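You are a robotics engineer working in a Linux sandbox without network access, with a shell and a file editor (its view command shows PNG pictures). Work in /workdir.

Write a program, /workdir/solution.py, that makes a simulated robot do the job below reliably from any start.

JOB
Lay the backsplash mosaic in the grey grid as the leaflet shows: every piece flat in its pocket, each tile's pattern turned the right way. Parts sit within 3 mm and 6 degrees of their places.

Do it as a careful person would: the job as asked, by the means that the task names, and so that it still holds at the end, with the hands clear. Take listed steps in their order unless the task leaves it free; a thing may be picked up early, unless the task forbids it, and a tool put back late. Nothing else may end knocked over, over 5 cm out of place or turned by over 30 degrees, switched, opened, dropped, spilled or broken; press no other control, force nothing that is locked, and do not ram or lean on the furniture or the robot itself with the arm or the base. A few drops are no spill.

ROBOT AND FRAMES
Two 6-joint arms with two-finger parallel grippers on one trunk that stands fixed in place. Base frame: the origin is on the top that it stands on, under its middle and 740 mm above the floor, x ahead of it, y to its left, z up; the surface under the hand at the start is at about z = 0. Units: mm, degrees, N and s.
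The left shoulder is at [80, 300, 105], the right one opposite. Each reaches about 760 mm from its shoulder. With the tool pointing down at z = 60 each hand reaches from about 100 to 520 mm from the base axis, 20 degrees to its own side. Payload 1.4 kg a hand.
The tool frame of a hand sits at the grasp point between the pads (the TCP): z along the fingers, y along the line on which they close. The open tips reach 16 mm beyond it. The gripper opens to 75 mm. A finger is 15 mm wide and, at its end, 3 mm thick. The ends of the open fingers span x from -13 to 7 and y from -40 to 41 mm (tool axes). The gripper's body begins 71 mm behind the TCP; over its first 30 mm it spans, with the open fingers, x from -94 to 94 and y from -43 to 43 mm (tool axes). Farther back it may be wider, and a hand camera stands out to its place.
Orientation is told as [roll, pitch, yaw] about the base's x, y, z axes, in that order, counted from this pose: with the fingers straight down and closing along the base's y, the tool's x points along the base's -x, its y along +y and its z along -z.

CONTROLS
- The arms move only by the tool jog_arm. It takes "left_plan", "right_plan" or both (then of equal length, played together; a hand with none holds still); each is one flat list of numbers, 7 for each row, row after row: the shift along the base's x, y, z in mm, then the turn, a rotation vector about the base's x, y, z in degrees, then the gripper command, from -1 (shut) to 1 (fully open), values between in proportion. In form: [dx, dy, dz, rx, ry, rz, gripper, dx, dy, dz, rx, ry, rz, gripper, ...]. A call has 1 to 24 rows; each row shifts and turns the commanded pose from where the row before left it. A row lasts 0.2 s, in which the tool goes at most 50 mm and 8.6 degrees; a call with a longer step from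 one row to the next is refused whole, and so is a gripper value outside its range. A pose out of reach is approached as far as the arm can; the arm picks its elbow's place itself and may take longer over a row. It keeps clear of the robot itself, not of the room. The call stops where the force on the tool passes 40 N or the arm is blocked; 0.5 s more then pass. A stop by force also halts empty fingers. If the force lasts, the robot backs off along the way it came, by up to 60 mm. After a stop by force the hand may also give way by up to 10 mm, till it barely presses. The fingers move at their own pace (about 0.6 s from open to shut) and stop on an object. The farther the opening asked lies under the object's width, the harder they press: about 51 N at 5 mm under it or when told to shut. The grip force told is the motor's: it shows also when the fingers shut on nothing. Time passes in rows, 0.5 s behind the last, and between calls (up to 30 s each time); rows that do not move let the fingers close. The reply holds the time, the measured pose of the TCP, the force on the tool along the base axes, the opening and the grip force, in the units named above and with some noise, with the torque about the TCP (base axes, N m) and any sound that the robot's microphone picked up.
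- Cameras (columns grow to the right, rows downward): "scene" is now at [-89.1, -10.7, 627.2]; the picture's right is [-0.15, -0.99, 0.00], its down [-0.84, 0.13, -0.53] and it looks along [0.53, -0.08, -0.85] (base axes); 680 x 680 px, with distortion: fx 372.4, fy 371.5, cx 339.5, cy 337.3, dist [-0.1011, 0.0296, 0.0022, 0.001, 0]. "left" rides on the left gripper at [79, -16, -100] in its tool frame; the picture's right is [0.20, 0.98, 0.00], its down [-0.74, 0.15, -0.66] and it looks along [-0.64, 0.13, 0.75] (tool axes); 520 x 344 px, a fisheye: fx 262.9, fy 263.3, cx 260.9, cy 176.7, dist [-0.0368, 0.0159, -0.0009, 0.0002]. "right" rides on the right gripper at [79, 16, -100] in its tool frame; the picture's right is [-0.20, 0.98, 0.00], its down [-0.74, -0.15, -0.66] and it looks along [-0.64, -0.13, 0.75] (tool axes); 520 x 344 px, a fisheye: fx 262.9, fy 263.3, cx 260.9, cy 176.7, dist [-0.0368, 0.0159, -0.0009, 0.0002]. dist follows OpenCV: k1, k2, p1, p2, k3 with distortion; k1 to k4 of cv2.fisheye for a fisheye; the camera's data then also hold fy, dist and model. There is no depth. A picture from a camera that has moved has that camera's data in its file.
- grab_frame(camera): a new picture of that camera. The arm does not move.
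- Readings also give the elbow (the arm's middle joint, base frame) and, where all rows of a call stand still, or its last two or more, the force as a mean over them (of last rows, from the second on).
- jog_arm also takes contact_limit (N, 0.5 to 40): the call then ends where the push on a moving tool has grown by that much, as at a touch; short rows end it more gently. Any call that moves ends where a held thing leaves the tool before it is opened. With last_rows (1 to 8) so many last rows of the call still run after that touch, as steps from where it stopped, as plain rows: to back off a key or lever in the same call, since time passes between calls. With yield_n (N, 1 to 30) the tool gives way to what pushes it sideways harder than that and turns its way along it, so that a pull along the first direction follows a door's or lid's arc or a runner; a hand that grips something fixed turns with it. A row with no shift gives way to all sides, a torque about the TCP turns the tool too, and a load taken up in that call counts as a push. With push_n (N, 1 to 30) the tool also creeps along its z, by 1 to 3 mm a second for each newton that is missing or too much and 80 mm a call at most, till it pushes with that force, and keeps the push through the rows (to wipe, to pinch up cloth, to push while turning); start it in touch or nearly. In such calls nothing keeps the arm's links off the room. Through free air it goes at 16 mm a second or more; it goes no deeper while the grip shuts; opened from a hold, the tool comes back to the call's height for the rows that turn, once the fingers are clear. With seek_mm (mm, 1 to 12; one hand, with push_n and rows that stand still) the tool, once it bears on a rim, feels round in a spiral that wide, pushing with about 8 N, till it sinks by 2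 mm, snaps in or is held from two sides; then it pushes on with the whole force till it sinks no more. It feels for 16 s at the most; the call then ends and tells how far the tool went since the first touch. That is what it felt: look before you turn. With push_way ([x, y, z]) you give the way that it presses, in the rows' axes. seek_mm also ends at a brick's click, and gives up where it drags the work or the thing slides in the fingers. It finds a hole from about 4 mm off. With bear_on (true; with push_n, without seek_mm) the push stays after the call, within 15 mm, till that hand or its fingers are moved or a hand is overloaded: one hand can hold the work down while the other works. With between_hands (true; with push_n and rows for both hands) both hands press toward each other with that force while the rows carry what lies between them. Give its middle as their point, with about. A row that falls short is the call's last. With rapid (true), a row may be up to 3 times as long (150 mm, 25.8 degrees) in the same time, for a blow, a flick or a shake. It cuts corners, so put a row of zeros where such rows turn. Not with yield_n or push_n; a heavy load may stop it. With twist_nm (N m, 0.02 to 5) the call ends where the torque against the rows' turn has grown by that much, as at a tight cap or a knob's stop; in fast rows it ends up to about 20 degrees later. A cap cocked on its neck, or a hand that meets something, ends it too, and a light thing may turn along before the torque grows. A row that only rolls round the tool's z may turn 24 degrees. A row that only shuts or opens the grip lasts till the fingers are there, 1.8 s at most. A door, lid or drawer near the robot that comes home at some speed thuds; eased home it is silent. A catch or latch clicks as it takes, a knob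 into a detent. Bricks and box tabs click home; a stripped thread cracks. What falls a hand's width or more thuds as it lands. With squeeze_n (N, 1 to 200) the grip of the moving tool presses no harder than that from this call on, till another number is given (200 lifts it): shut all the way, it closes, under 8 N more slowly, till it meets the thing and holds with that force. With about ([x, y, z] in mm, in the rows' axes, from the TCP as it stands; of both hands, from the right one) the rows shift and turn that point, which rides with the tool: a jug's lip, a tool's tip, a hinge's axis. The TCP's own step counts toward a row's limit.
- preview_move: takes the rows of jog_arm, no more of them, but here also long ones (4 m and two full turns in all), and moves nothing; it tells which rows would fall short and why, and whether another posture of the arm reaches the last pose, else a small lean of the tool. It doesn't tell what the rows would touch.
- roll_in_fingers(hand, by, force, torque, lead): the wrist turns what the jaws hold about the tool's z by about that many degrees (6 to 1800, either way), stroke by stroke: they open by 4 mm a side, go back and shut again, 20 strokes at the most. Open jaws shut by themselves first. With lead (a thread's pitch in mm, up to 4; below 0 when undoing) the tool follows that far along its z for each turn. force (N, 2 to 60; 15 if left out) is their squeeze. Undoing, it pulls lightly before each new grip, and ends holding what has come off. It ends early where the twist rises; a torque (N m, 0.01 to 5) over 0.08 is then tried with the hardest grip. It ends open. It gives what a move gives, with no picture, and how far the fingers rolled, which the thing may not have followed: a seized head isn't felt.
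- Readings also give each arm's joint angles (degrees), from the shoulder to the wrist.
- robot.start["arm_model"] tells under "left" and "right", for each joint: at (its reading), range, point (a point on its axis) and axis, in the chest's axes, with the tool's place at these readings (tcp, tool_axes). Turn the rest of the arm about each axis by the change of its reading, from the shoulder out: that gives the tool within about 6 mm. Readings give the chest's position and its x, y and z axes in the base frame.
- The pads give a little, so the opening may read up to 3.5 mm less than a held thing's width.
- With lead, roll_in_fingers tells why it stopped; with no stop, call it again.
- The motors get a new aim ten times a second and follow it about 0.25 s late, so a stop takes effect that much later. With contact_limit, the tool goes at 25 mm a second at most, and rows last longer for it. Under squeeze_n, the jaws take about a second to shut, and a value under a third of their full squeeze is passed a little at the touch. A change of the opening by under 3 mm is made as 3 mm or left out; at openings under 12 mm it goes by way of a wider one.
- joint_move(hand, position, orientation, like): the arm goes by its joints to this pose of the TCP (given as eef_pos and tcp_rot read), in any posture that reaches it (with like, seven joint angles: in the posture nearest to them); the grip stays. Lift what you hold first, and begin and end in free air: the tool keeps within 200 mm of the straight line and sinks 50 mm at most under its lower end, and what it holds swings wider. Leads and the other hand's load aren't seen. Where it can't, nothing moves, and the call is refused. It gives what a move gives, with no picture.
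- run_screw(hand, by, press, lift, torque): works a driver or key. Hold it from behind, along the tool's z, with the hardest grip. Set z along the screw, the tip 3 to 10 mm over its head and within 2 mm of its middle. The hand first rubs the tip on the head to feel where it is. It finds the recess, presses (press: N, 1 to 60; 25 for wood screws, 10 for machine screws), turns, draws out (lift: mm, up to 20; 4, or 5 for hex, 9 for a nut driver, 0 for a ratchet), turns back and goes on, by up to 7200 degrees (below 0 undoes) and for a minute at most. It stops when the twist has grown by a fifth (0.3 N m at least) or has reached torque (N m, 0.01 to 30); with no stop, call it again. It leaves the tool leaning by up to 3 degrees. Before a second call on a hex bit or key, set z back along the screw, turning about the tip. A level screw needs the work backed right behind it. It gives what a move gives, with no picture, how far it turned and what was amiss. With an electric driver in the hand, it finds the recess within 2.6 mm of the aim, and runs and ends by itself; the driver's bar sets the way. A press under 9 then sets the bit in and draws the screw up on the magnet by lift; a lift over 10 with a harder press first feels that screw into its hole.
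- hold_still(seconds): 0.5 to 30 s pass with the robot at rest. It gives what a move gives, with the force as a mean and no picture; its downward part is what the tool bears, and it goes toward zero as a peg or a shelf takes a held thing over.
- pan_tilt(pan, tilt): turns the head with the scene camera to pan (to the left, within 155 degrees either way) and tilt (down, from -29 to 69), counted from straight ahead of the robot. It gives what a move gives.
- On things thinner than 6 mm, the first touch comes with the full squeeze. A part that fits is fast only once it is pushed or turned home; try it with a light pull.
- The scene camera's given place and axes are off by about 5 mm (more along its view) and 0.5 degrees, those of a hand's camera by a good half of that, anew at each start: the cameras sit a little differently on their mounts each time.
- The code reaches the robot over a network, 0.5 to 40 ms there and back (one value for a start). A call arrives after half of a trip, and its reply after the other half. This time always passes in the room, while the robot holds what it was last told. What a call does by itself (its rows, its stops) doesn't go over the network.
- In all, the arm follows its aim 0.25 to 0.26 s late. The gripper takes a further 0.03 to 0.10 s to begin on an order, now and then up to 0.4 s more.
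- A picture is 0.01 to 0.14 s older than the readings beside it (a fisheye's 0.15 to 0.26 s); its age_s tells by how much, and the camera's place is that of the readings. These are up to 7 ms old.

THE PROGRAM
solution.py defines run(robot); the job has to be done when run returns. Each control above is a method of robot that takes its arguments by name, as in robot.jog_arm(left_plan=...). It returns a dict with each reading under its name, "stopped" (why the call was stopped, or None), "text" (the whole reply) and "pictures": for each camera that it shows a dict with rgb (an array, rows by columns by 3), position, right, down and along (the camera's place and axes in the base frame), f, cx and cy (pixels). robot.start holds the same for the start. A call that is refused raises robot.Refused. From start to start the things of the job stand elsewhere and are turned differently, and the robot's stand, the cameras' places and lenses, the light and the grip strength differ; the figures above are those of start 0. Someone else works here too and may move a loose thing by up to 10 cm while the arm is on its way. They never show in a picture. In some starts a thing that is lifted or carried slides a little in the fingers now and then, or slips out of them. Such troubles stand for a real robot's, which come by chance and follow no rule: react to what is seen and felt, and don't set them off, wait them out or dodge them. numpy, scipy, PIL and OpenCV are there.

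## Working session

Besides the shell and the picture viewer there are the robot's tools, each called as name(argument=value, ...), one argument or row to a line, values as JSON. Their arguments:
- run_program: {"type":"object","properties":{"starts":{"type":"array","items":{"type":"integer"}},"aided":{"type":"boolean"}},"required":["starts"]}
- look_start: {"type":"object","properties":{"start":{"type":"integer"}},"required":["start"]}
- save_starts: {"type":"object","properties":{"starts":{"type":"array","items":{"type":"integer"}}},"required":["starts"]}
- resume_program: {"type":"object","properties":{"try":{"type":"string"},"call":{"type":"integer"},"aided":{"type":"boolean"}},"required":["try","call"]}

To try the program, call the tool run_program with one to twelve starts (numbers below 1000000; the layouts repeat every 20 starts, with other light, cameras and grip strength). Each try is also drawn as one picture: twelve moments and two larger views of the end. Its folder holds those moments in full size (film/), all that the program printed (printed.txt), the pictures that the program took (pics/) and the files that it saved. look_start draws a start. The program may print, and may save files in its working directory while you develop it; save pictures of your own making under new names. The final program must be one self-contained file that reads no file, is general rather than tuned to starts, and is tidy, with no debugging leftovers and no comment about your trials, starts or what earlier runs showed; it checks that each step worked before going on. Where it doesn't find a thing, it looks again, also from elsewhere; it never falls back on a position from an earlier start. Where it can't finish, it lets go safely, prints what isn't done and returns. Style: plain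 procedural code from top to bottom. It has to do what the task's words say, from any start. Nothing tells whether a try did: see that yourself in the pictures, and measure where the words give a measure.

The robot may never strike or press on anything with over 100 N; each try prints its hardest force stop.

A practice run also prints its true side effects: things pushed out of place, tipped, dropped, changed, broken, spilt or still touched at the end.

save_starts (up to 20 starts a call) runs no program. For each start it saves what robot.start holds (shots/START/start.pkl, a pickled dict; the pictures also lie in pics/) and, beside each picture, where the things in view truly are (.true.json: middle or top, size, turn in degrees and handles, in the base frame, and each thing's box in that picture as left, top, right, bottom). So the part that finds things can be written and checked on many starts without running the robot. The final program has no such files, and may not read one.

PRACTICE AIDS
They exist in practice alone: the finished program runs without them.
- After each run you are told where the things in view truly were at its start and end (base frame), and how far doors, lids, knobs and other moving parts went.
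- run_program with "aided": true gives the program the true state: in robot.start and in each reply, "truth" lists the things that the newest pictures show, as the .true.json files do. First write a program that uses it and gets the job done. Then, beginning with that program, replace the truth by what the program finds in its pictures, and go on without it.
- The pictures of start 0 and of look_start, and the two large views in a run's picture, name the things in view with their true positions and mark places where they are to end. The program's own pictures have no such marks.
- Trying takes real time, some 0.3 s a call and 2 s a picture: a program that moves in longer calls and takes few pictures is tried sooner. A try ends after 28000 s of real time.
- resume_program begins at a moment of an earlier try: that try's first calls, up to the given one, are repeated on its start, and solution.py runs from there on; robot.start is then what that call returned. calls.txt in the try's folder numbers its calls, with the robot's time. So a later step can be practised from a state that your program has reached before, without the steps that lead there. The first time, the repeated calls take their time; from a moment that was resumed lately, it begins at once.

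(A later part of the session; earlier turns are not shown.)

```bash
cd /workdir && cat src/c_arm.py
```

```text
# ---------------------------------------------------------------- the arms

def make_arm(start, name):
    """An arm's state. Its errors are: 7 links by 6, sag and slack of 6 joints, and 6 that hold only locally."""
    model, chest = start['arm_model'][name], np.array(start['chest position'])
    home = pose_with_axes(chest + model['tcp'], model['tool_axes'])
    axes = unit(np.array(model['axis'])[JOINTS])
    sigmas = np.r_[8, 8, 8, 1.5, 1.5, 1.5, np.tile([2, 2, 2, 1.5, 1.5, 1.5], 6), [1] * 6, [0.06] * 6, [0] * 6]
    arm = dict(name=name, side=1 if name == 'left' else -1, home=home, axes=axes,
               points=np.vstack([chest + np.array(model['point'])[JOINTS], home[:3, 3]]),
               at=np.array(model['at'])[JOINTS], limits=np.array(model['range'])[JOINTS],
               senses=np.sign([axes[0, 2], -axes[5] @ home[:3, 2]]), covariance=spread(*sigmas),
               play=np.zeros(6), bias=np.zeros(6), opening=OPEN, held=None, mount=None, parked=False, ready=False)
    arm['limits'][2, 0] += 12
    set_errors(arm, np.r_[np.zeros(48), [0.08] * 6, np.zeros(6)])
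    take_readings(arm, start)
    arm['aim'], arm['q_seen'], arm['command'] = arm['q'], arm['q'], chain(arm, arm['q'])[0]
    return arm


def set_errors(arm, errors):
    links = errors[:42].reshape(7, 6) + np.outer(np.arange(7) == 6, errors[54:])
    arm['errors'], arm['links'] = errors, [motion_about(p, e) for p, e in zip(arm['points'], links)]


def chain(arm, q, links=(np.eye(4),) * 7):
    """The tool's pose at these joint angles, and how it changes with the joints and with the links' errors."""
    turns = Rotation.from_rotvec(arm['axes'] * np.radians(q - arm['at'])[:, None]).as_matrix()
    joints = np.tile(np.eye(4), (6, 1, 1))
    joints[:, :3, :3] = turns
    joints[:, :3, 3] = arm['points'][:6] - np.einsum('kij,kj->ki', turns, arm['points'][:6])
    frames = [links[0]]
    for joint, link in zip(joints, links[1:]):
        frames.append(frames[-1] @ joint @ link)
    pose, frames = frames[-1] @ arm['home'], np.array(frames)
    axes = frames[:, :3, :3].transpose(0, 2, 1)
    levers = pose[:3, 3] - np.einsum('kij,kj->ki', frames[:, :3, :3], arm['points']) - frames[:, :3, 3]
    by_links = np.zeros((7, 6, 6))
    by_links[:, :3, :3] = by_links[:, 3:, 3:] = axes
    by_links[:, 3:, :3] = np.radians(np.cross(axes, levers[:, None]))
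    by_joints = np.einsum('kij,ki->jk', by_links[:6, 3:], arm['axes'])
    return pose, by_joints, by_links.reshape(42, 6).T


def true_chain(arm, q, play=np.zeros(6)):
    """Like chain, for the arm as calibrated; the last part is how the pose changes with all the errors."""
    load, errors = chain(arm, q)[1][2] / 5, arm['errors']
    pose, by_joints, by_links = chain(arm, q + errors[42:48] * load - errors[48:54] * play, arm['links'])
    return pose, by_joints, np.c_[by_links, by_joints * load, -by_joints * play, by_links[:, 36:]]


def tool_pose(arm):
    return true_chain(arm, arm['q'], arm['play'])[0]


def solve(arm, goal, q=None, model=true_chain):
    """The joint angles for a pose of the tool, or None."""
    if q is None:
        x, y = goal[:2, 3] - arm['points'][0, :2]
        bearing = np.degrees(np.arctan2(y, x))
        roll = wrapped(np.degrees(np.arctan2(-goal[0, 1], goal[1, 1])) - bearing)
        q = np.array([bearing * arm['senses'][0], 25, 80, 70, 90, roll * arm['senses'][1]])
    for _ in range(15):
        pose, by_joints, _ = model(arm, q)
        error = difference(goal, pose)
        if np.abs(error).max() < 0.01:
            return q
        step = np.linalg.solve(by_joints.T @ by_joints + 1e-4 * np.eye(6), by_joints.T @ error)
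        q = q + step * min(1, 25 / np.abs(step).max())
    return None


def nearest(arm, goal, q, limits):
    """Joint angles near q and within these limits for a pose of the tool. If there are none, its turn gives way."""
    weights = np.diag([1, 1, 1, 0.2, 0.2, 0.2])
    for _ in range(5):
        pose, by_joints, _ = true_chain(arm, q)
        wanted = np.r_[weights @ difference(goal, pose), np.zeros(6)]
        q = q + lsq_linear(np.vstack([weights @ by_joints, 0.05 * np.eye(6)]), wanted, limits.T - q, 'bvls').x
    return q


def take_readings(arm, reply):
    """Note where the arm stands. The pose is told more finely than the joint angles, so they are taken from it."""
    name = arm['name']
    pose = pose_of(reply[name + '_eef_pos'])
    pose[:3, :3] = Rotation.from_euler('xyz', reply[name + '_tcp_rot'], degrees=True).as_matrix() @ DOWN
    coarse = np.array(reply[name + '_joint angles'])[JOINTS]
    fine = solve(arm, pose, coarse, chain)
    arm['q'], arm['gap'] = coarse if fine is None else fine, reply[name + '_finger_gap']


def rows_through(arm, aims):
    """The plan of a jog through these joint angles, and the pose that it leaves commanded.

    The robot rounds each row, so the rows are rounded here and the rest is carried over.
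    """
    command, rows = arm['command'], []
    for q in aims:
        row = difference(chain(arm, q)[0], command).round(1)
        command = motion_about(command[:3, 3], row) @ command
        rows += [*map(float, row), float(2 * arm['opening'] / OPEN - 1)]
    return {arm['name'] + '_plan': rows}, command


def jog(job, arm, aims, rest):
    """Command these joint angles and rest for some rows. False if the arm was stopped or fell short."""
    steps = [arm['aim']]
    for q in aims:
        row = difference(chain(arm, q)[0], chain(arm, steps[-1])[0])
        count = int(max(np.linalg.norm(row[:3]) / 30, np.linalg.norm(row[3:]) / 7)) + 1
        steps += list(np.linspace(steps[-1], q, count + 1)[1:])
    steps += [steps[-1]] * rest
    for first in range(1, len(steps), 24):
        part, before = steps[first:first + 24], arm['q']
        plan, command = rows_through(arm, part)
        try:
            reply = job['robot'].jog_arm(**plan)
        except job['robot'].Refused:
            print('   REFUSED', plan)  # DEBUG
            return False
        take_readings(arm, reply)
        # A call that ends early leaves the arm commanded to where it stands.
        ended = reply['stopped'] or 'out of reach' in reply['text']
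        arrived = not ended and np.abs(part[-1] - arm['q']).max() < 5
        note_jog(arm, before, part, reply, arrived)  # DEBUG
        # The slack in each joint lies to the side that the joint last came from.
        for q in part if arrived else ():
            follower = np.clip(before, q - 1.5 * LAG, q + 1.5 * LAG)
            arm['play'], before = np.clip(arm['play'] + (follower - before) / 0.1, -1, 1), follower
        arm['play'] = np.clip(arm['play'] + (arm['q'] - before) / 0.3, -1, 1)
        arm['aim'], arm['command'] = (arm['q'], chain(arm, arm['q'])[0]) if ended else (part[-1], command)
        arm['parked'] = False
        if not arrived:
            break
    if arm['held']:
        arm['held']['pose'] = tool_pose(arm) @ inverse(arm['held']['grip'])
    return arrived


def anchor(job, arm):
    """Command the present aim outright. Jogs only add up, and each one that ends early leaves a little doubt."""
    pose = chain(arm, arm['aim'])[0]
    turn = Rotation.from_matrix(pose[:3, :3] @ DOWN).as_euler('xyz', degrees=True)
    try:
        reply = job['robot'].joint_move(hand=arm['name'], position=pose[:3, 3].tolist(), orientation=turn.tolist(),
                                        like=np.insert(arm['aim'], 2, 0).tolist())
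    except job['robot'].Refused:
        print('   ANCHOR REFUSED')  # DEBUG
        return
    take_readings(arm, reply)
    arm['command'] = pose


def corners_of(kind):
    """A piece's four lower corners, in its own frame."""
    return np.array([(i / 2, j / 2, -1) for i in (-1, 1) for j in (-1, 1)]) * SIZE[kind]


@lru_cache(64)
def hand_points(gap):
    """Points all over the fingers' slides, the gripper's body and the camera, in tool axes."""
    parts = (np.array(FINGER_SLIDE) + (0, gap / 2, 0), np.array(HAND_BODY))
    return np.vstack([filled(np.vstack([part, part * (1, -1, 1)]), 7) for part in parts])


def intrusion(job, tool, gap):
    """How far the hand reaches into the room that is kept free before the leaflet and beside it."""
    if len(job['things']) < 2:
        return -np.inf
    depths = []
    for points, before, beside in ((hand_points(gap), 8, 10), (np.vstack(finger_hulls(gap)), 6, 6)):
        _, y, z = apply(inverse(job['things'][1]['pose']) @ tool, points).T
        depths.append(np.minimum(before - z, np.maximum(beside + LEAFLET[1] - np.abs(y), -40 - z)).max())
    return max(depths)


def headroom(job, points):
    """The least height of these points over whatever may lie about beyond the ends of the board."""
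    beyond = np.abs(apply(inverse(job['things'][0]['pose']), points)[:, 1]) - BOARD_OUTSIDE[1] if job['things'] else np.inf
    return np.min(points[:, 2] - np.minimum(3 * (beyond - 15), CLUTTER))


def foot_room(arm, tool):
    """How much room the camera and the gripper's flanks and slides have to spare from the arm's own foot."""
    parts = ((79, -16 * arm['side'], -100), (0, 42, -45), (0, -42, -45), (-100, 40, -60), (-100, -40, -60))
    parts = apply(tool, parts) - np.r_[arm['points'][0, :2], 105]
    return np.linalg.norm(np.maximum(parts, (-np.inf, -np.inf, 0)), axis=1).min() - 95


def strain(job, arm, tool, gap):
    """How awkward a pose of the tool is for the arm: infinite if it is out of reach or the hand has no room."""
    if np.linalg.norm(tool[:2, 3] - arm['points'][0, :2]) > 620:
        return np.inf
    if headroom(job, apply(tool, np.vstack([hand_points(gap), *finger_hulls(gap)]))) < 0:
        return np.inf
    low = apply(tool, hand_points(gap))
    low = low[low[:, 2] < 50]
    if len(low) and np.min(low[:, 2] - heights_under(low, job['things'])) < 6:
        return np.inf
    crowding = intrusion(job, tool, gap)
    q = solve(arm, tool) if crowding < 6 else None
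    if q is None:
        return np.inf
    room = np.minimum(q - arm['limits'][:, 0], arm['limits'][:, 1] - q)
    if room.min() < 3:
        return np.inf
    nearness = np.maximum([q[2] - 132, -foot_room(arm, tool), crowding + 12, crowding], 0) @ (0.3, 0.6, 0.3, 3)
    return np.sum((np.array([10, 10, 30, 6, 10, 10]) / room) ** 2) + nearness


def drawn_off(poses, needed, ways):
    """These poses shifted by at least what each needs, with more at either end so that the hand backs away first."""
    rows, ways = np.arange(len(poses)), np.broadcast_to(ways, (len(poses), 3))
    backs = (np.clip(needed, 0, 150) - 8 * np.abs(rows - rows[:, None])).max(1)
    steps = [(0, back) for back in np.arange(0, backs[0], 10)] + list(enumerate(backs))
    steps += [(-1, back) for back in np.arange(0, backs[-1], 8)[::-1]]
    return [pose_of(back * ways[row]) @ poses[row] for row, back in steps]


def detour(job, arm, poses):
    """These poses led clear of the arm's foot, of the leaflet, and of what lies about beside the board."""
    points, held = np.vstack([hand_points(arm['opening']), *finger_hulls(arm['opening'])]), arm['held']
    if held:
        points = np.vstack([points, apply(inverse(held['grip']), corners_of(held['kind']))])
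    rooms = np.array([foot_room(arm, pose) for pose in poses])
    outward = unit(np.array([pose[:3, 3] - arm['points'][0] for pose in poses]) * (1, 1, 0))
    poses = drawn_off(poses, 1.2 * (min(15, rooms[0], rooms[-1]) - rooms), outward)
    if job['things']:
        to_leaflet = inverse(job['things'][1]['pose'])
        needed = [min(120, 28 - 1.2 * apply(to_leaflet @ pose, points)[:, 2].min()) for pose in poses]
        poses = drawn_off(poses, needed, (-1, 0, 0))
    return drawn_off(poses, [-headroom(job, apply(pose, points)) for pose in poses], (0, 0, 1))


def route(job, arm, goal):
    """Joint angles, row by row, that swing the tool round the arm's foot to the goal; None if there are none."""
    here, end, foot = tool_pose(arm), solve(arm, goal), np.r_[arm['points'][0, :2], 0]
    if end is None:
        return None
    swing = (end - arm['q'])[[0, 5]] @ arm['senses']
    rest = difference(pose_of(turn=(0, 0, -swing)) @ goal, here)[3:]
    polar = [np.array([np.arctan2(y, x), np.hypot(x, y), z]) for x, y, z in (here[:3, 3] - foot, goal[:3, 3] - foot)]
    span = max(np.linalg.norm(goal[:3, 3] - here[:3, 3]) / 20, (here[2, 3] - goal[2, 3]) / 8,
               (abs(swing) + np.linalg.norm(rest)) / 5.5)
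    poses, path = [], [arm['q']]
    for share in np.linspace(0, 1, int(span + 2.7)):
        share -= 0.07 * np.sin(2 * np.pi * share)
        angle, radius, height = polar[0] + share * (polar[1] - polar[0])
        pose = pose_of(turn=(0, 0, share * swing)) @ pose_of(turn=share * rest) @ here
        pose[:3, 3] = foot + (radius * np.cos(angle), radius * np.sin(angle), height)
        poses.append(pose)
    wide_move = np.linalg.norm((goal - here)[:2, 3]) > 30 or abs(swing) > 10
    if wide_move and min(here[2, 3], goal[2, 3]) > 58:
        poses = detour(job, arm, poses)
    limits = arm['limits'] + (1.5, -1.5)
    limits[2, 0] = max(limits[2, 0], min(35, arm['q'][2], end[2]))
    for pose in poses[1:-1]:
        path.append(nearest(arm, pose, path[-1], limits))
    return path[1:] + [np.clip(end, *limits.T)]


def move(job, arm, goal, opening=None, rest=0):
    """Take the tool to a pose, to within a millimetre or two."""
    arm['opening'] = arm['opening'] if opening is None else opening
    path = route(job, arm, goal)
    if path is None:
        return False
    last_leg = path[-1] - ([arm['q']] * 3 + path)[-4]
    lead = arm['bias'] * 0.5 + np.clip(last_leg / 0.3, -1, 1) * LAG
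    return jog(job, arm, [q + lead for q in path], rest)


def settle(job, arm, goal, within):
    """Come down onto a pose close by; False if something is in the way.

    The joints always come from the same side, so that friction always costs the same.
    """
    q = solve(arm, goal, arm['q'])
    if q is None:
        return False
    by_joints = chain(arm, q)[1]
    up = np.linalg.solve(by_joints, (0, 0, 4, 0, 0, 0))
    way = -np.sign(up)
    # The foot and the wrist come from opposite sides, so that the tool hardly strays sideways.
    way[[0, 4, 5]] = 1, -np.sign(by_joints[:3, 0] @ by_joints[:3, 4]), 1
    back = -way * np.maximum(np.abs(up), 2.5 * LAG + 0.25)
    amiss = 0
    for attempt in range(10):
        aim = q + way * (LAG + arm['errors'][48:54]) + arm['bias']
        if not jog(job, arm, [aim + share * back for share in (1, 1, 0.6, 0.25, 0)], 2):
            return False
        arm['play'] = way
        error = difference(goal, tool_pose(arm))
        note_settle(arm, q, way, error)  # DEBUG
        amiss = amiss + 1 if error[2] < -2 or np.linalg.norm(error[:2]) > 4 else 0
        if amiss > 1 or error[2] < -5 or np.linalg.norm(error[:2]) > 6:
            jog(job, arm, [aim + back], 1)
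            return False
        step = np.clip(np.linalg.solve(by_joints, error), -0.4, 0.4)
        arm['bias'] = np.clip(arm['bias'] + (0.5 if attempt else 0.4) * step, -1, 1)
        if np.abs(error / (1, 1, 1.8, 1.2, 1.2, 0.9)).max() < within * (1 + 0.08 * attempt):
            break
    return True


def set_fingers(job, arm, opening):
    arm['opening'] = opening
    return jog(job, arm, [arm['aim']], 2)


def pointing_down(place, yaw, lean=0):
    """A pose of the tool. With a positive lean the fingers point to the camera's side."""
    pose = level_pose(place, yaw) @ pose_of(turn=(0, lean, 0))
    pose[:3, :3] = pose[:3, :3] @ DOWN
    return pose


def rise(job, arm, height):
    """Lift the tool straight up to at least this height."""
    here = tool_pose(arm)
    return here[2, 3] > height - 3 or move(job, arm, raised(here, height - here[2, 3]))


def park(job, arm):
    """Swing the arm out to its own side, clear of the work and of the head's view."""
    yaw = 110 * arm['side']
    place = apply(level_pose(arm['points'][0] * (1, 1, 0), yaw), (300, 0, CLUTTER + 35))
    for height in (100, 140):
        if not arm['parked']:
            rise(job, arm, height)
            arm['parked'] = move(job, arm, pointing_down(place, yaw, -20), OPEN)


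def make_room(job, arm):
    for other in job['arms']:
        if other is not arm:
            park(job, other)


def take_picture(job, camera):
    reply = job['robot'].grab_frame(camera=camera)
    view = view_of(reply['pictures'][camera])
    view['truth'] = job['truth'] = reply.get('truth')  # DEBUG
    job['shots'] = view['number'] = job.get('shots', 0) + 1  # DEBUG
    return view


def landmarks(job):
    """The indices of the grid and of the tiles and strips that lie in it."""
    return [i for i, thing in enumerate(job['things']) if i == 0 or thing.get('pocket') and thing['kind'] not in CORNERS]


def look(job, arm):
    """A picture of the hand's camera, after which the arm's calibration is renewed on what shows of the grid."""
    view = take_picture(job, arm['name'])
    mask_hand(view, arm['mount'], arm['gap'])
    view['located'] = recalibrate(job, arm, view, 0.65) or recalibrate(job, arm, view, 0.7, 3)
    if arm['held']:
        arm['held']['pose'] = tool_pose(arm) @ inverse(arm['held']['grip'])
    return view


def recalibrate(job, arm, view, needed, doubt=0):
    """One step of a Kalman filter on the arm's errors. Sets the view's pose; False if the grid wasn't made out."""
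    kept = np.r_[np.ones(54), [0.9 * np.exp(-np.abs(arm['q'] - arm['q_seen']).max() / 8)] * 6]
    set_errors(arm, arm['errors'] * kept)
    local = np.r_[np.zeros(54), [0.7] * 3, [0.15] * 3]
    arm['covariance'] = arm['covariance'] * np.outer(kept, kept) + spread(*local * np.sqrt(1 - kept ** 2))
    arm['q_seen'], covariance = arm['q'], arm['covariance'] + spread(*2 * doubt * local)
    pose, _, by_errors = true_chain(arm, arm['q'], arm['play'])
    view['pose'], expected = pose @ arm['mount'], by_errors @ covariance @ by_errors.T
    sigma = np.sqrt(np.diag(expected))
    reaches = [r for r in (40, 28, 18, 10) if r < 4 * sigma[:3].max() + 8 * sigma[3:].max()] + [6, 3, 2]
    best = None
    for x, y in ((0, 0), (1, 1), (1, -1), (-1, 1), (-1, -1)):
        start = 1.3 * sigma * (x, y, 0, 0, 0, 0)
        fit = align_things([view], job['things'], landmarks(job), pose[:3, 3], expected, reaches, start)
        if fit and fit['count'] > 70 and (not best or fit['share'] > best['share']):
            best = fit
        if not fit or fit['share'] > 0.85 or len(reaches) == 3:
            break
    note('grid', view, best or fit, job, arm)  # DEBUG
    if not best or best['share'] < needed:
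        return False
    gain = covariance @ by_errors.T @ np.linalg.inv(expected)
    arm['covariance'] = covariance - gain @ (expected - best['covariance']) @ gain.T
    for _ in range(3):
        set_errors(arm, arm['errors'] + gain @ difference(inverse(best['motion']) @ pose, tool_pose(arm)))
    view['pose'] = tool_pose(arm) @ arm['mount']
    return True


def tour(job, arm, count):
    """Take the hand to so many places from which its camera sees the grid, and halt at each."""
    grid, side = job['things'][0]['pose'], arm['side']
    stations = ((0, 20, 115, 0, -10), (-30, 70, 90, -45, -5), (20, 90, 95, -90, -15), (50, 40, 85, 10, -15),
                (-50, 0, 80, -20, 0), (-10, 60, 100, 40, -5), (0, 100, 110, -60, -20), (-40, 100, 100, 0, -10))
    make_room(job, arm)
    rise(job, arm, 75)
    for x, y, z, yaw, lean in stations:
        place = apply(grid, (x, side * y, 0)) * (1, 1, 0) + (0, 0, z)
        poses = [pointing_down(place + (0, side * out, 0), side * yaw, lean) for out in range(0, 151, 30)]
        poses = [pose for pose in poses if strain(job, arm, pose, OPEN) < 12]
        if poses and count and move(job, arm, poses[0], OPEN, 3):
            count -= 1
            yield


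def calibrate(job, arm):
    """Look at the grid from several sides; find the camera's place on the hand and the arm's errors."""
    shots = [(take_picture(job, arm['name']), arm['q'], arm['play']) for _ in tour(job, arm, 6)]
    if len(shots) < 3:
        return False
    view, q, _ = shots[0]
    nominal = inverse(chain(arm, q)[0]) @ view['pose']
    steady = dict(view, image=np.median([shot[0]['image'] for shot in shots], axis=0))
    mounts = (find_mount(picture, nominal) for picture in [steady] + [shot[0] for shot in shots])
    arm['mount'] = next((mount for mount in mounts if mount is not None), nominal)
    # A view that was matched wrongly makes the others fail, so each is tried as the first.
    trials = []
    for first in range(len(shots)):
        trial, left = dict(arm), shots[first:] + shots[:first]
        for shot in left * 2:
            view, trial['q'], trial['play'] = shot
            mask_hand(view, arm['mount'], OPEN)
            if any(shot is other for other in left) and recalibrate(job, trial, view, 0.8):
                left = [other for other in left if other is not shot]
        trials.append((len(left), first, trial))
        if not left:
            break
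    unmatched, _, trial = min(trials)
    arm.update(trial, q=arm['q'], play=arm['play'])
    print('calibrated', arm['name'], [t[0] for t in trials], len(shots), difference(arm['mount'], nominal))  # DEBUG
    return len(shots) - unmatched >= 3
```

```bash
cd /workdir && sed -n 1,400p src/d_job.py
```

```text
# ---------------------------------------------------------------- finding the things

def pieces(job):
    return job['things'][2:]


def upright(kind):
    return 'corner' if kind in CORNERS else kind


def loose(job, kind=None):
    return [piece for piece in pieces(job) if not piece['pocket'] and kind in (None, upright(piece['kind']))]


def others(job, piece):
    return [thing for thing in job['things'] if thing is not piece]


def missing(job, kind):
    return sum(p['kind'] == kind for p in job['pockets']) - sum(upright(p['kind']) == kind for p in pieces(job))


def give_up_on(job, piece):
    """Forget a piece that isn't where it seemed to be, and distrust that place."""
    job['doubts'].append((upright(piece['kind']), piece['pose'][:2, 3]))
    job['things'] = others(job, piece)


def overlap(a, b):
    """The larger of the shares by which two pieces cover each other, seen from above."""
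    def covered(one, other):
        points = apply(inverse(other['pose']) @ one['pose'], footprint(one['kind']))
        return np.mean((np.abs(points[:, :2]) < np.array(SIZE[other['kind']][:2]) / 2 + 3).all(1))

    return max(covered(a, b), covered(b, a))


def in_grid(job, piece):
    points = apply(inverse(job['things'][0]['pose']) @ piece['pose'], footprint(piece['kind']))
    return (np.abs(points[:, :2]) < GRID_OUTSIDE).all(1).any()


def ready_arms(job):
    return [arm for arm in job['arms'] if arm['ready']]


def head_views(job):
    """Pictures of the head's camera: first as it stood at the start, then turned to either side."""
    make_room(job, None)
    pan, tilt = job['robot'].start['head pan, tilt']
    for turn in (0, -25, 25):
        job['robot'].pan_tilt(pan=pan + turn, tilt=tilt)
        job['robot'].hold_still(seconds=0.5)
        view = take_picture(job, 'scene')
        if job['things']:
            fit = align_things([view], job['things'], landmarks(job), view['pose'][:3, 3],
                               spread(6, 6, 6, 0.6, 0.6, 0.6), (8, 5, 3, 2))
            note('head', view, fit, job)  # DEBUG
            if fit and fit['share'] > 0.6:
                view['pose'] = inverse(fit['motion']) @ view['pose']
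        yield view


def hand_views(job):
    """Pictures of the hands' cameras from all over the board."""
    for arm in ready_arms(job):
        make_room(job, arm)
        rise(job, arm, 120)
        for x, y in ((-90, 400), (90, 400), (90, 230), (-90, 230), (-90, 50), (90, 50)):
            place = apply(job['things'][0]['pose'], (x, y * arm['side'], 120 - FLOOR))
            poses = [pointing_down(place, yaw, -20) for yaw in range(-90, 91, 30)]
            pose = min(poses, key=lambda pose: strain(job, arm, pose, OPEN))
            if strain(job, arm, pose, OPEN) < 12 and move(job, arm, pose, OPEN, 2):
                yield look(job, arm)


def find_grid(job):
    """Find the grid and the leaflet that leans behind it."""
    for view in head_views(job):
        for score, pose in search(view, 'grid', np.array([300, 0, FLOOR]), 300)[:1]:
            fit = align_things([view], [dict(kind='grid', pose=pose)], [0], pose[:3, 3],
                               spread(8, 8, 8, 0.3, 0.3, 3), (5, 3, 2, 2))
            if score < 0.6 or not fit or fit['share'] < 0.6:
                continue
            # The camera's place is least sure along its view; the grid's known height settles it.
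            seen, along = fit['motion'] @ pose, view['pose'][:3, 2]
            grid = level_pose(seen[:3, 3] + along * (FLOOR - seen[2, 3]) / along[2], yaw_of(seen))
            view['pose'], leaflets = grid @ inverse(seen) @ view['pose'], []
            for y in range(-120, 121, 40):
                foot = grid @ pose_of((BOARD_OUTSIDE[0] + 18, y, LEAFLET_FOOT - FLOOR), (0, -LEAFLET_TILT, 0))
                guess = foot @ pose_of((LEAFLET[0], 0, 0))
                fit = align_things([view], [dict(kind='leaflet', pose=guess)], [0], guess[:3, 3],
                                   spread(20, 30, 0.1, 0.1, 0.1, 2), (14, 8, 4, 3, 2))
                leaflets += [(fit['share'], fit['motion'] @ guess)] if fit else []
            share, leaflet = max(leaflets, key=lambda match: match[0], default=(0, None))
            print('grid', grid[:3, 3], yaw_of(grid), 'leaflet', share, apply(inverse(grid) @ leaflet, (-150, 0, 0)))  # DEBUG
            if share > 0.3:
                job['things'] = [dict(kind='grid', pose=grid), dict(kind='leaflet', pose=leaflet)]
                return True
    return False


def spot_pieces(job, view):
    """What may be missing pieces in this picture, as (score, piece)."""
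    grid, leaflet = job['things'][:2]
    eye, found = view['pose'][:3, 3], []
    for kind in (kind for kind in SIZE if missing(job, kind)):
        top = (BOARD if kind == 'corner' else STAND) + SIZE[kind][2] - FLOOR
        for centre in ((x, y, top) for x in (-150, 30, 210) for y in range(-450, 451, 180)):
            for score, pose in search(view, kind, apply(grid['pose'], centre), 92):
                place = apply(inverse(grid['pose']), pose[:3, 3])
                doubts = sum(k == kind and np.linalg.norm(p - pose[:2, 3]) < 20 for k, p in job['doubts'])
                doubts += trace(eye, unit(pose[None, :3, 3] - eye), [leaflet])[0][0] == 0
                doubts += np.sum(np.abs(place[:2]) - BOARD_OUTSIDE > (40, 0))
                if kind == 'corner' and np.max(np.abs(place[:2]) - BOARD_OUTSIDE) > 2:
                    pose[:3, 3] += (pose[:3, 3] - eye) * BOARD / (eye[2] - pose[2, 3])
                found.append((score - 0.1 * doubts, dict(kind=kind, pose=pose, pocket=None, tried=[], examined=False)))
    return found


def collect(job, found, needed):
    """Take on the best of these as the missing pieces, unless their place is taken."""
    for score, piece in sorted(found, key=lambda match: -match[0]):
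        clash = any(overlap(piece, p) > (0.3 if not p['pocket'] or COLOUR[p['kind']] == COLOUR[piece['kind']] else 0.9)
                    for p in pieces(job))
        if score > needed and missing(job, piece['kind']) and not clash:
            job['things'].append(piece)
            print('  survey', piece['kind'], round(score, 2), piece['pose'][:2, 3].round(), round(yaw_of(piece['pose'])))  # DEBUG


def survey(job, kinds):
    """Look for the missing pieces of these kinds: with the head's camera, then with those of the hands."""
    found = []
    for views in (head_views, hand_views):
        for view in views(job):
            found += spot_pieces(job, view)
            collect(job, found, 0.68)
            if not any(missing(job, kind) for kind in kinds):
                return
    # Only when everything has been looked at is a poor likeness worth a closer look.
    if ready_arms(job):
        collect(job, [match for match in found if upright(match[1]['kind']) in kinds], 0.55)


def refine(views, things, kind, pose, covariance, reaches=()):
    """Align a piece among these things from this pose on. Gives its pose and the share of its edges that were found."""
    if kind in CORNERS:
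        return note_corner(kind, views, things, pose, align_corner(views, things, kind, pose, covariance))  # DEBUG
        return align_corner(views, things, kind, pose, covariance)
    fit = align_things(views, things + [dict(kind=kind, pose=pose)], [len(things)], pose[:3, 3], covariance, reaches)
    note(kind, views, fit, dict(things=things), start=pose)  # DEBUG
    return (fit['motion'] @ pose, fit['share']) if fit else (pose, 0)


def put_on_ground(view, things, kind, pose, height):
    """A piece's distance is the least sure part of its pose: if it lies about level on something, that settles it.

    In doubt, it is still at the height at which it was last seen.
    """
    eye, choices = view['pose'][:3, 3], []
    for level in (0, BOARD, FLOOR, STAND):
        lift = level + SIZE[kind][2] - pose[2, 3]
        flat = level_pose(pose[:3, 3] + (pose[:3, 3] - eye) * lift / (pose[2, 3] - eye[2]), yaw_of(pose))
        under = np.median(heights_under(apply(flat, footprint(kind)), things))
        if abs(under - (BOARD if level == STAND else level)) < 1:
            choices.append((abs(lift) + 0.4 * abs(flat[2, 3] - height), abs(lift), level, flat))
    _, lift, _, flat = min(choices, default=(0, np.inf, 0, None))
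    if lift > 7 or tilt_of(pose) > 6:
        return pose, 0
    return refine([view], things, kind, flat, spread(2, 2, 0.7 if kind in TILES else 0.2, 0.3, 0.3, 2), (3, 2, 2))


def is_twin(job, piece, pose):
    """Whether what lies at this pose is not this piece, but another one of its colour."""
    return any(overlap(dict(piece, pose=pose), other) > 0.7 for other in others(job, piece)
               if COLOUR[other['kind']] == COLOUR[piece['kind']])


def candidates_in(job, view, piece):
    """The likeliest level poses of a piece in a picture of the hand, at or near where it was last seen."""
    place = piece['pose'][:3, 3]
    matches = [(score - 0.001 * np.linalg.norm(pose[:3, 3] - place), pose)
               for score, pose in search(view, piece['kind'], place, 115) if not is_twin(job, piece, pose)]
    return sorted(matches, key=lambda match: -match[0])[:3]


def mistaken(view, kind, pose):
    """Whether the picture shows that what was taken for a strip of one length is something else."""
    return kind in STRIPS and (strip_brightness(view, kind, pose) < 0.08 or strip_faults(view, kind, pose) >= 1)


def locate(job, view, piece):
    """Find a piece that lies level in a picture of the hand."""
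    kind, things = piece['kind'], others(job, piece)
    for score, guess in candidates_in(job, view, piece):
        free, free_share = refine([view], things, kind, guess, spread(6, 6, 6, 1.5, 1.5, 8), (10, 6, 4, 3, 2, 2))
        pose, share = put_on_ground(view, things, kind, free, piece['pose'][2, 3])
        # Far from the grid the arm's own height is unsure, and a tile is large enough to tell its distance.
        if kind in TILES and tilt_of(free) < 3 and free_share > share + 0.15:
            pose, share = free, free_share
        print('   locate', kind, round(score, 2), round(free_share, 2), difference(free, piece['pose']), free[2, 3].round(1), round(share, 2), pose[2, 3].round(1))  # DEBUG
        if score > 0.4 and share > max(0.6, free_share - 0.15, 1.25 - score) and not mistaken(view, kind, pose):
            piece['pose'] = turned_towards(pose, piece['pose'], SYMMETRY[kind])
            return True
    return False


def look_round(job, arm, place, count):
    """Pictures of a place from up to so many sides."""
    here, stations = tool_pose(arm), []
    for turn in (0, 50, -50, 100, -100, 150, -150):
        yaw = np.degrees(np.arctan2(-here[0, 1], here[1, 1])) + turn
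        poses = [(back / 10 + abs(lean) / 10, pointing_down(np.r_[place[0] - back, place[1], max(66, place[2] + 34)], yaw, lean))
                 for back in (0, 40) for lean in (0, -15, 15, -30, 30) if len(stations) < count]
        cost, pose = min(((cost + strain(job, arm, pose, OPEN), pose) for cost, pose in poses
                          if intrusion(job, pose, OPEN) < -8 and foot_room(arm, pose) > 8), key=lambda option: option[0], default=(np.inf, None))
        stations += [(turn, pose)] if cost < 18 else []
    if stations:
        make_room(job, arm)
        rise(job, arm, max(64, place[2] + 30))
    return [look(job, arm) for _, pose in sorted(stations) if move(job, arm, pose, OPEN, 2)]


def corner_fits(views, things, was, pose):
    """Fits of a corner piece that stands or lies on its side, level or tilted. The unlikelier ones are marked down."""
    ground = np.median(heights_under(apply(pose, footprint('corner')), things))
    for kind, turn in (('corner', 0), ('toppled', 0), ('toppled', 90)):
        doubt = 0.17 * (kind == 'toppled' != was)
        flat = level_pose(np.r_[pose[:2, 3], ground + SIZE[kind][2]], yaw_of(pose) + turn)
        flat, share = refine(views, things, kind, flat, spread(3.5, 3.5, 0.3 if ground == FLOOR else 1.5, 0.1, 0.1, 12))
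        yield share - doubt, kind, flat
        for guess in (flat, pose @ level_pose((0, 0, 0), turn)):
            tilted, share = refine(views, things, kind, guess, spread(2.5, 2.5, 2.5, 13, 13, 6))
            yield share - doubt - (0.06 if ground > BOARD else 0.15), kind, tilted


def best_fit(views, things, kind, pose):
    """Fit a piece that may lie anyhow near this pose. Gives the share of its edges that were found, its kind and pose."""
    if kind in CORNERS:
        return max(corner_fits(views, things, kind, pose), key=lambda fit: fit[0])
    if kind in STRIPS:
        pose, score = find_strip(views, things, kind, pose)
        pose, share = refine(views, things, kind, pose, spread(1.5, 1.5, 1.5, 1.5, 1.5, 1), (3, 2, 2))
        print('   strip', round(score, 2), round(share, 2))  # DEBUG
        return min(score + 0.3, share + 0.2), kind, pose
    changes, fits = np.diag([4, 4, 7, 14, 14, 6]), []
    for change in np.vstack([np.zeros(6), changes, -changes]):
        guess = pose @ pose_of(change[:3], change[3:])
        fitted, share = refine(views, things, kind, guess, spread(4, 4, 4, 7, 7, 6), (7, 5, 3, 2, 2))
        fits.append((share, kind, fitted))
        if share > 0.85:
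            break
    return max(fits, key=lambda fit: fit[0])


def sightings(job, views, piece):
    """Likely poses of a piece, best first. Where two pictures show it, the lines of sight tell its height."""
    seen = [(score, pose, view['pose'][:3, 3]) for view in views for score, pose in candidates_in(job, view, piece)[:2]]
    found = [(score, pose) for score, pose, _ in seen if score > 0.4]
    for (score, pose, eye), (other_score, other, other_eye) in combinations(sorted(seen, key=lambda s: -s[0]), 2):
        rays = np.c_[pose[:3, 3] - eye, other_eye - other[:3, 3]]
        lengths = np.linalg.lstsq(rays, other_eye - eye, rcond=None)[0]
        place, gap = eye + lengths[0] * rays[:, 0], other_eye - eye - rays @ lengths
        if np.linalg.norm(gap) < 5 and 5 < place[2] < 65:
            found.append((score + 0.4 * other_score, level_pose(place + gap / 2, yaw_of(pose))))
    poses = []
    for _, pose in sorted(found, key=lambda match: -match[0]):
        if all(np.abs(difference(pose, turned_towards(p, pose, SYMMETRY[piece['kind']]))).max() > 5 for p in poses):
            poses.append(pose)
    return poses[:4]


def top_first(job, piece, pose):
    """A toppled piece's new pose, with x pointing to its top. A piece tips over the way it moves, or off the board."""
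    grid = job['things'][0]['pose']
    place, inner = apply(inverse(grid), pose[:3, 3])[:2], np.array(BOARD_OUTSIDE) - 10
    way = grid[:3, :2] @ (place - np.clip(place, -inner, inner))
    if piece['kind'] == 'toppled' and piece['examined']:
        way = piece['pose'][:3, 0]
    elif not way.any():
        way = (pose - piece['pose'])[:3, 3]
    return pose @ level_pose((0, 0, 0), 180 * (pose[:3, 0] @ way < 0))


def effort(arm, place):
    return np.linalg.norm(arm['points'][0] - place) + 0.3 * np.linalg.norm(tool_pose(arm)[:3, 3] - place)


def examine(job, piece):
    """Look at a piece from several sides and find how it lies. It is forgotten if it isn't found there or nearby."""
    things = others(job, piece)
    for arm in sorted(ready_arms(job), key=lambda arm: effort(arm, piece['pose'][:3, 3])):
        for _ in range(3):
            place = raised(piece['pose'], 12 * (piece['kind'] in STRIPS))[:3, 3]
            views = look_round(job, arm, place, 5 if piece['kind'] in CORNERS else 3)
            if len(views) < 2:
                break
            share, kind, pose = best_fit(views, things, piece['kind'], piece['pose'])
            good = 1.1 if kind in CORNERS else 0.75
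            guesses = sightings(job, views, piece) if share < good and kind not in STRIPS else []
            trials = [(views, guess, 0.03) for guess in guesses]
            # Far from the grid the pictures may disagree, so that one alone tells more.
            trials += [([view], piece['pose'], 0.2) for view in views if kind in TILES and not view['located']]
            for pictures, guess, doubt in trials:
                if share < good:
                    fit = best_fit(pictures, things, piece['kind'], guess)
                    if fit[0] > share + doubt and not is_twin(job, piece, fit[2]):
                        share, kind, pose = fit
            moved = np.linalg.norm((pose - piece['pose'])[:2, 3])
            print('   examine', kind, round(share, 2), difference(pose, piece['pose']), pose[:3, 3], round(tilt_of(pose), 1), [v['number'] for v in views], [v['located'] for v in views])  # DEBUG
            tell_truth(job, arm, pose, views)  # DEBUG
            if share < 0.45:
                break
            piece.update(kind=kind, pose=top_first(job, piece, pose) if kind == 'toppled' else pose, examined=True)
            if moved < 30:
                if share > 0.6:
                    return True
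                break
    give_up_on(job, piece)
    return False


# ---------------------------------------------------------------- choosing piece, arm and grip

def wide(job, kind, tool):
    """The opening at which the fingers leave a piece in full view, or less if the leaflet is too near this grip."""
    gaps = np.linspace(62 if kind in CORNERS else OPEN, SIZE[kind][1] + 14, 4)
    bearable = max(-3, intrusion(job, raised(tool, 14), gaps[-1]) + 1)
    return next(gap for gap in gaps if intrusion(job, raised(tool, 14), gap) <= bearable)


def grip_of(kind, yaw, lean):
    """The tool's pose in a piece's frame. The tips take only its top, and a strip so that an end lies under the camera."""
    depth = (4.0 if kind in TILES else 7.5) - 3.2 * abs(np.sin(np.radians(lean)))
    along = 60 - SIZE[kind][0] / 2 if kind in STRIPS else 0
    return pointing_down(apply(level_pose((0, 0, -depth), yaw), (along, 0, 0)), yaw, lean) @ pose_of(-np.array(TIP))


def tool_on(piece, grip):
    """The tool's pose for a grip. It doesn't follow the sideways tilt of a narrow piece, which the pads will right."""
    tool = piece['pose'] @ grip
    roll = 0 if piece['kind'] in TILES else np.degrees(np.arcsin(tool[2, 1]))
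    return motion_about(apply(tool, TIP), np.r_[0, 0, 0, roll * unit(np.cross((0, 0, 1), tool[:3, 1]))]) @ tool


def finger_room(tool, least, most, things):
    """The least height of the fingers above these things while they move between two openings."""
    points = [(x, side * (gap / 2 + out), z) for side in (-1, 1) for gap in np.linspace(least, most, 4)
              for back, thick, z in ((-8, 4.5, 16), (-15, 6, 6)) for x in np.linspace(back, 7, 5) for out in (1, thick)]
    points = apply(tool, points)
    return np.min(points[:, 2] - heights_under(points, things))


def approach(job, piece, grip):
    """How the fingers get at a piece between its neighbours: the cost, the opening and the tool's pose."""
    width, things, tool = SIZE[piece['kind']][1], others(job, piece), tool_on(piece, grip)
    options = []
    for air in (14, 8, 4):
        lift = max(0, 0.5 - finger_room(tool, width, width + air + 2, things))
        cost = 0.5 * (14 - air) + 2 * lift if lift < (1.5 if piece['kind'] in TILES else 4.6) else np.inf
        options.append((cost, width + air, raised(tool, lift)))
    return min(options, key=lambda option: option[0])


def release_height(job, piece, tool):
    """How far above this pose the tool has to stay for its fingers to open clear of the neighbours."""
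    width = SIZE[piece['kind']][1]
    return max(0, 1 - finger_room(tool, width, width + 8, others(job, piece)))


def grip_costs(job, thing, picking):
    """The cost of each grip (arm, lean, yaw) on a loose piece, or on one at the place where it is let go."""
    kind, costs = thing['kind'], {}
    for yaw, lean in product((0, 90, 180, 270), (0, -7, 7, -14, 14, -22, 22, -30, 30, -38, 38)):
        if SYMMETRY[kind] == 180 and yaw % 180 or kind not in CORNERS and abs(lean) > 30:
            continue
        grip = grip_of(kind, yaw, lean)
        extra, _, tool = approach(job, thing, grip)
        if not picking:
            tool = thing['pose'] @ grip
            extra = 0.3 * release_height(job, thing, tool)
        opening = wide(job, kind, tool)
        for arm in ready_arms(job):
            cost = extra + (lean / 10) ** 2 + 0.2 * (OPEN - opening)
            for height, gap in ((0, SIZE[kind][1] + 14), (14, opening), (HOVER, opening)):
                cost += 0.7 * strain(job, arm, raised(tool, height), gap) if cost < np.inf else 0
            if cost < np.inf:
                costs[arm['name'], lean, yaw] = cost
    return costs


def make_plan(job, cost, piece, key, **goal):
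    """A plan to take a piece with a grip (arm, lean, yaw). What has been tried before is less promising."""
    name, lean, yaw = key
    return dict(goal, cost=cost + 3 * len(piece['tried']) + 6 * piece['tried'].count((name, yaw)), piece=piece,
                tag=(name, lean, yaw, round(float(cost), 1)),  # DEBUG
                key=(name, yaw), grip=grip_of(piece['kind'], yaw, lean),
                arm=next(arm for arm in job['arms'] if arm['name'] == name))
```

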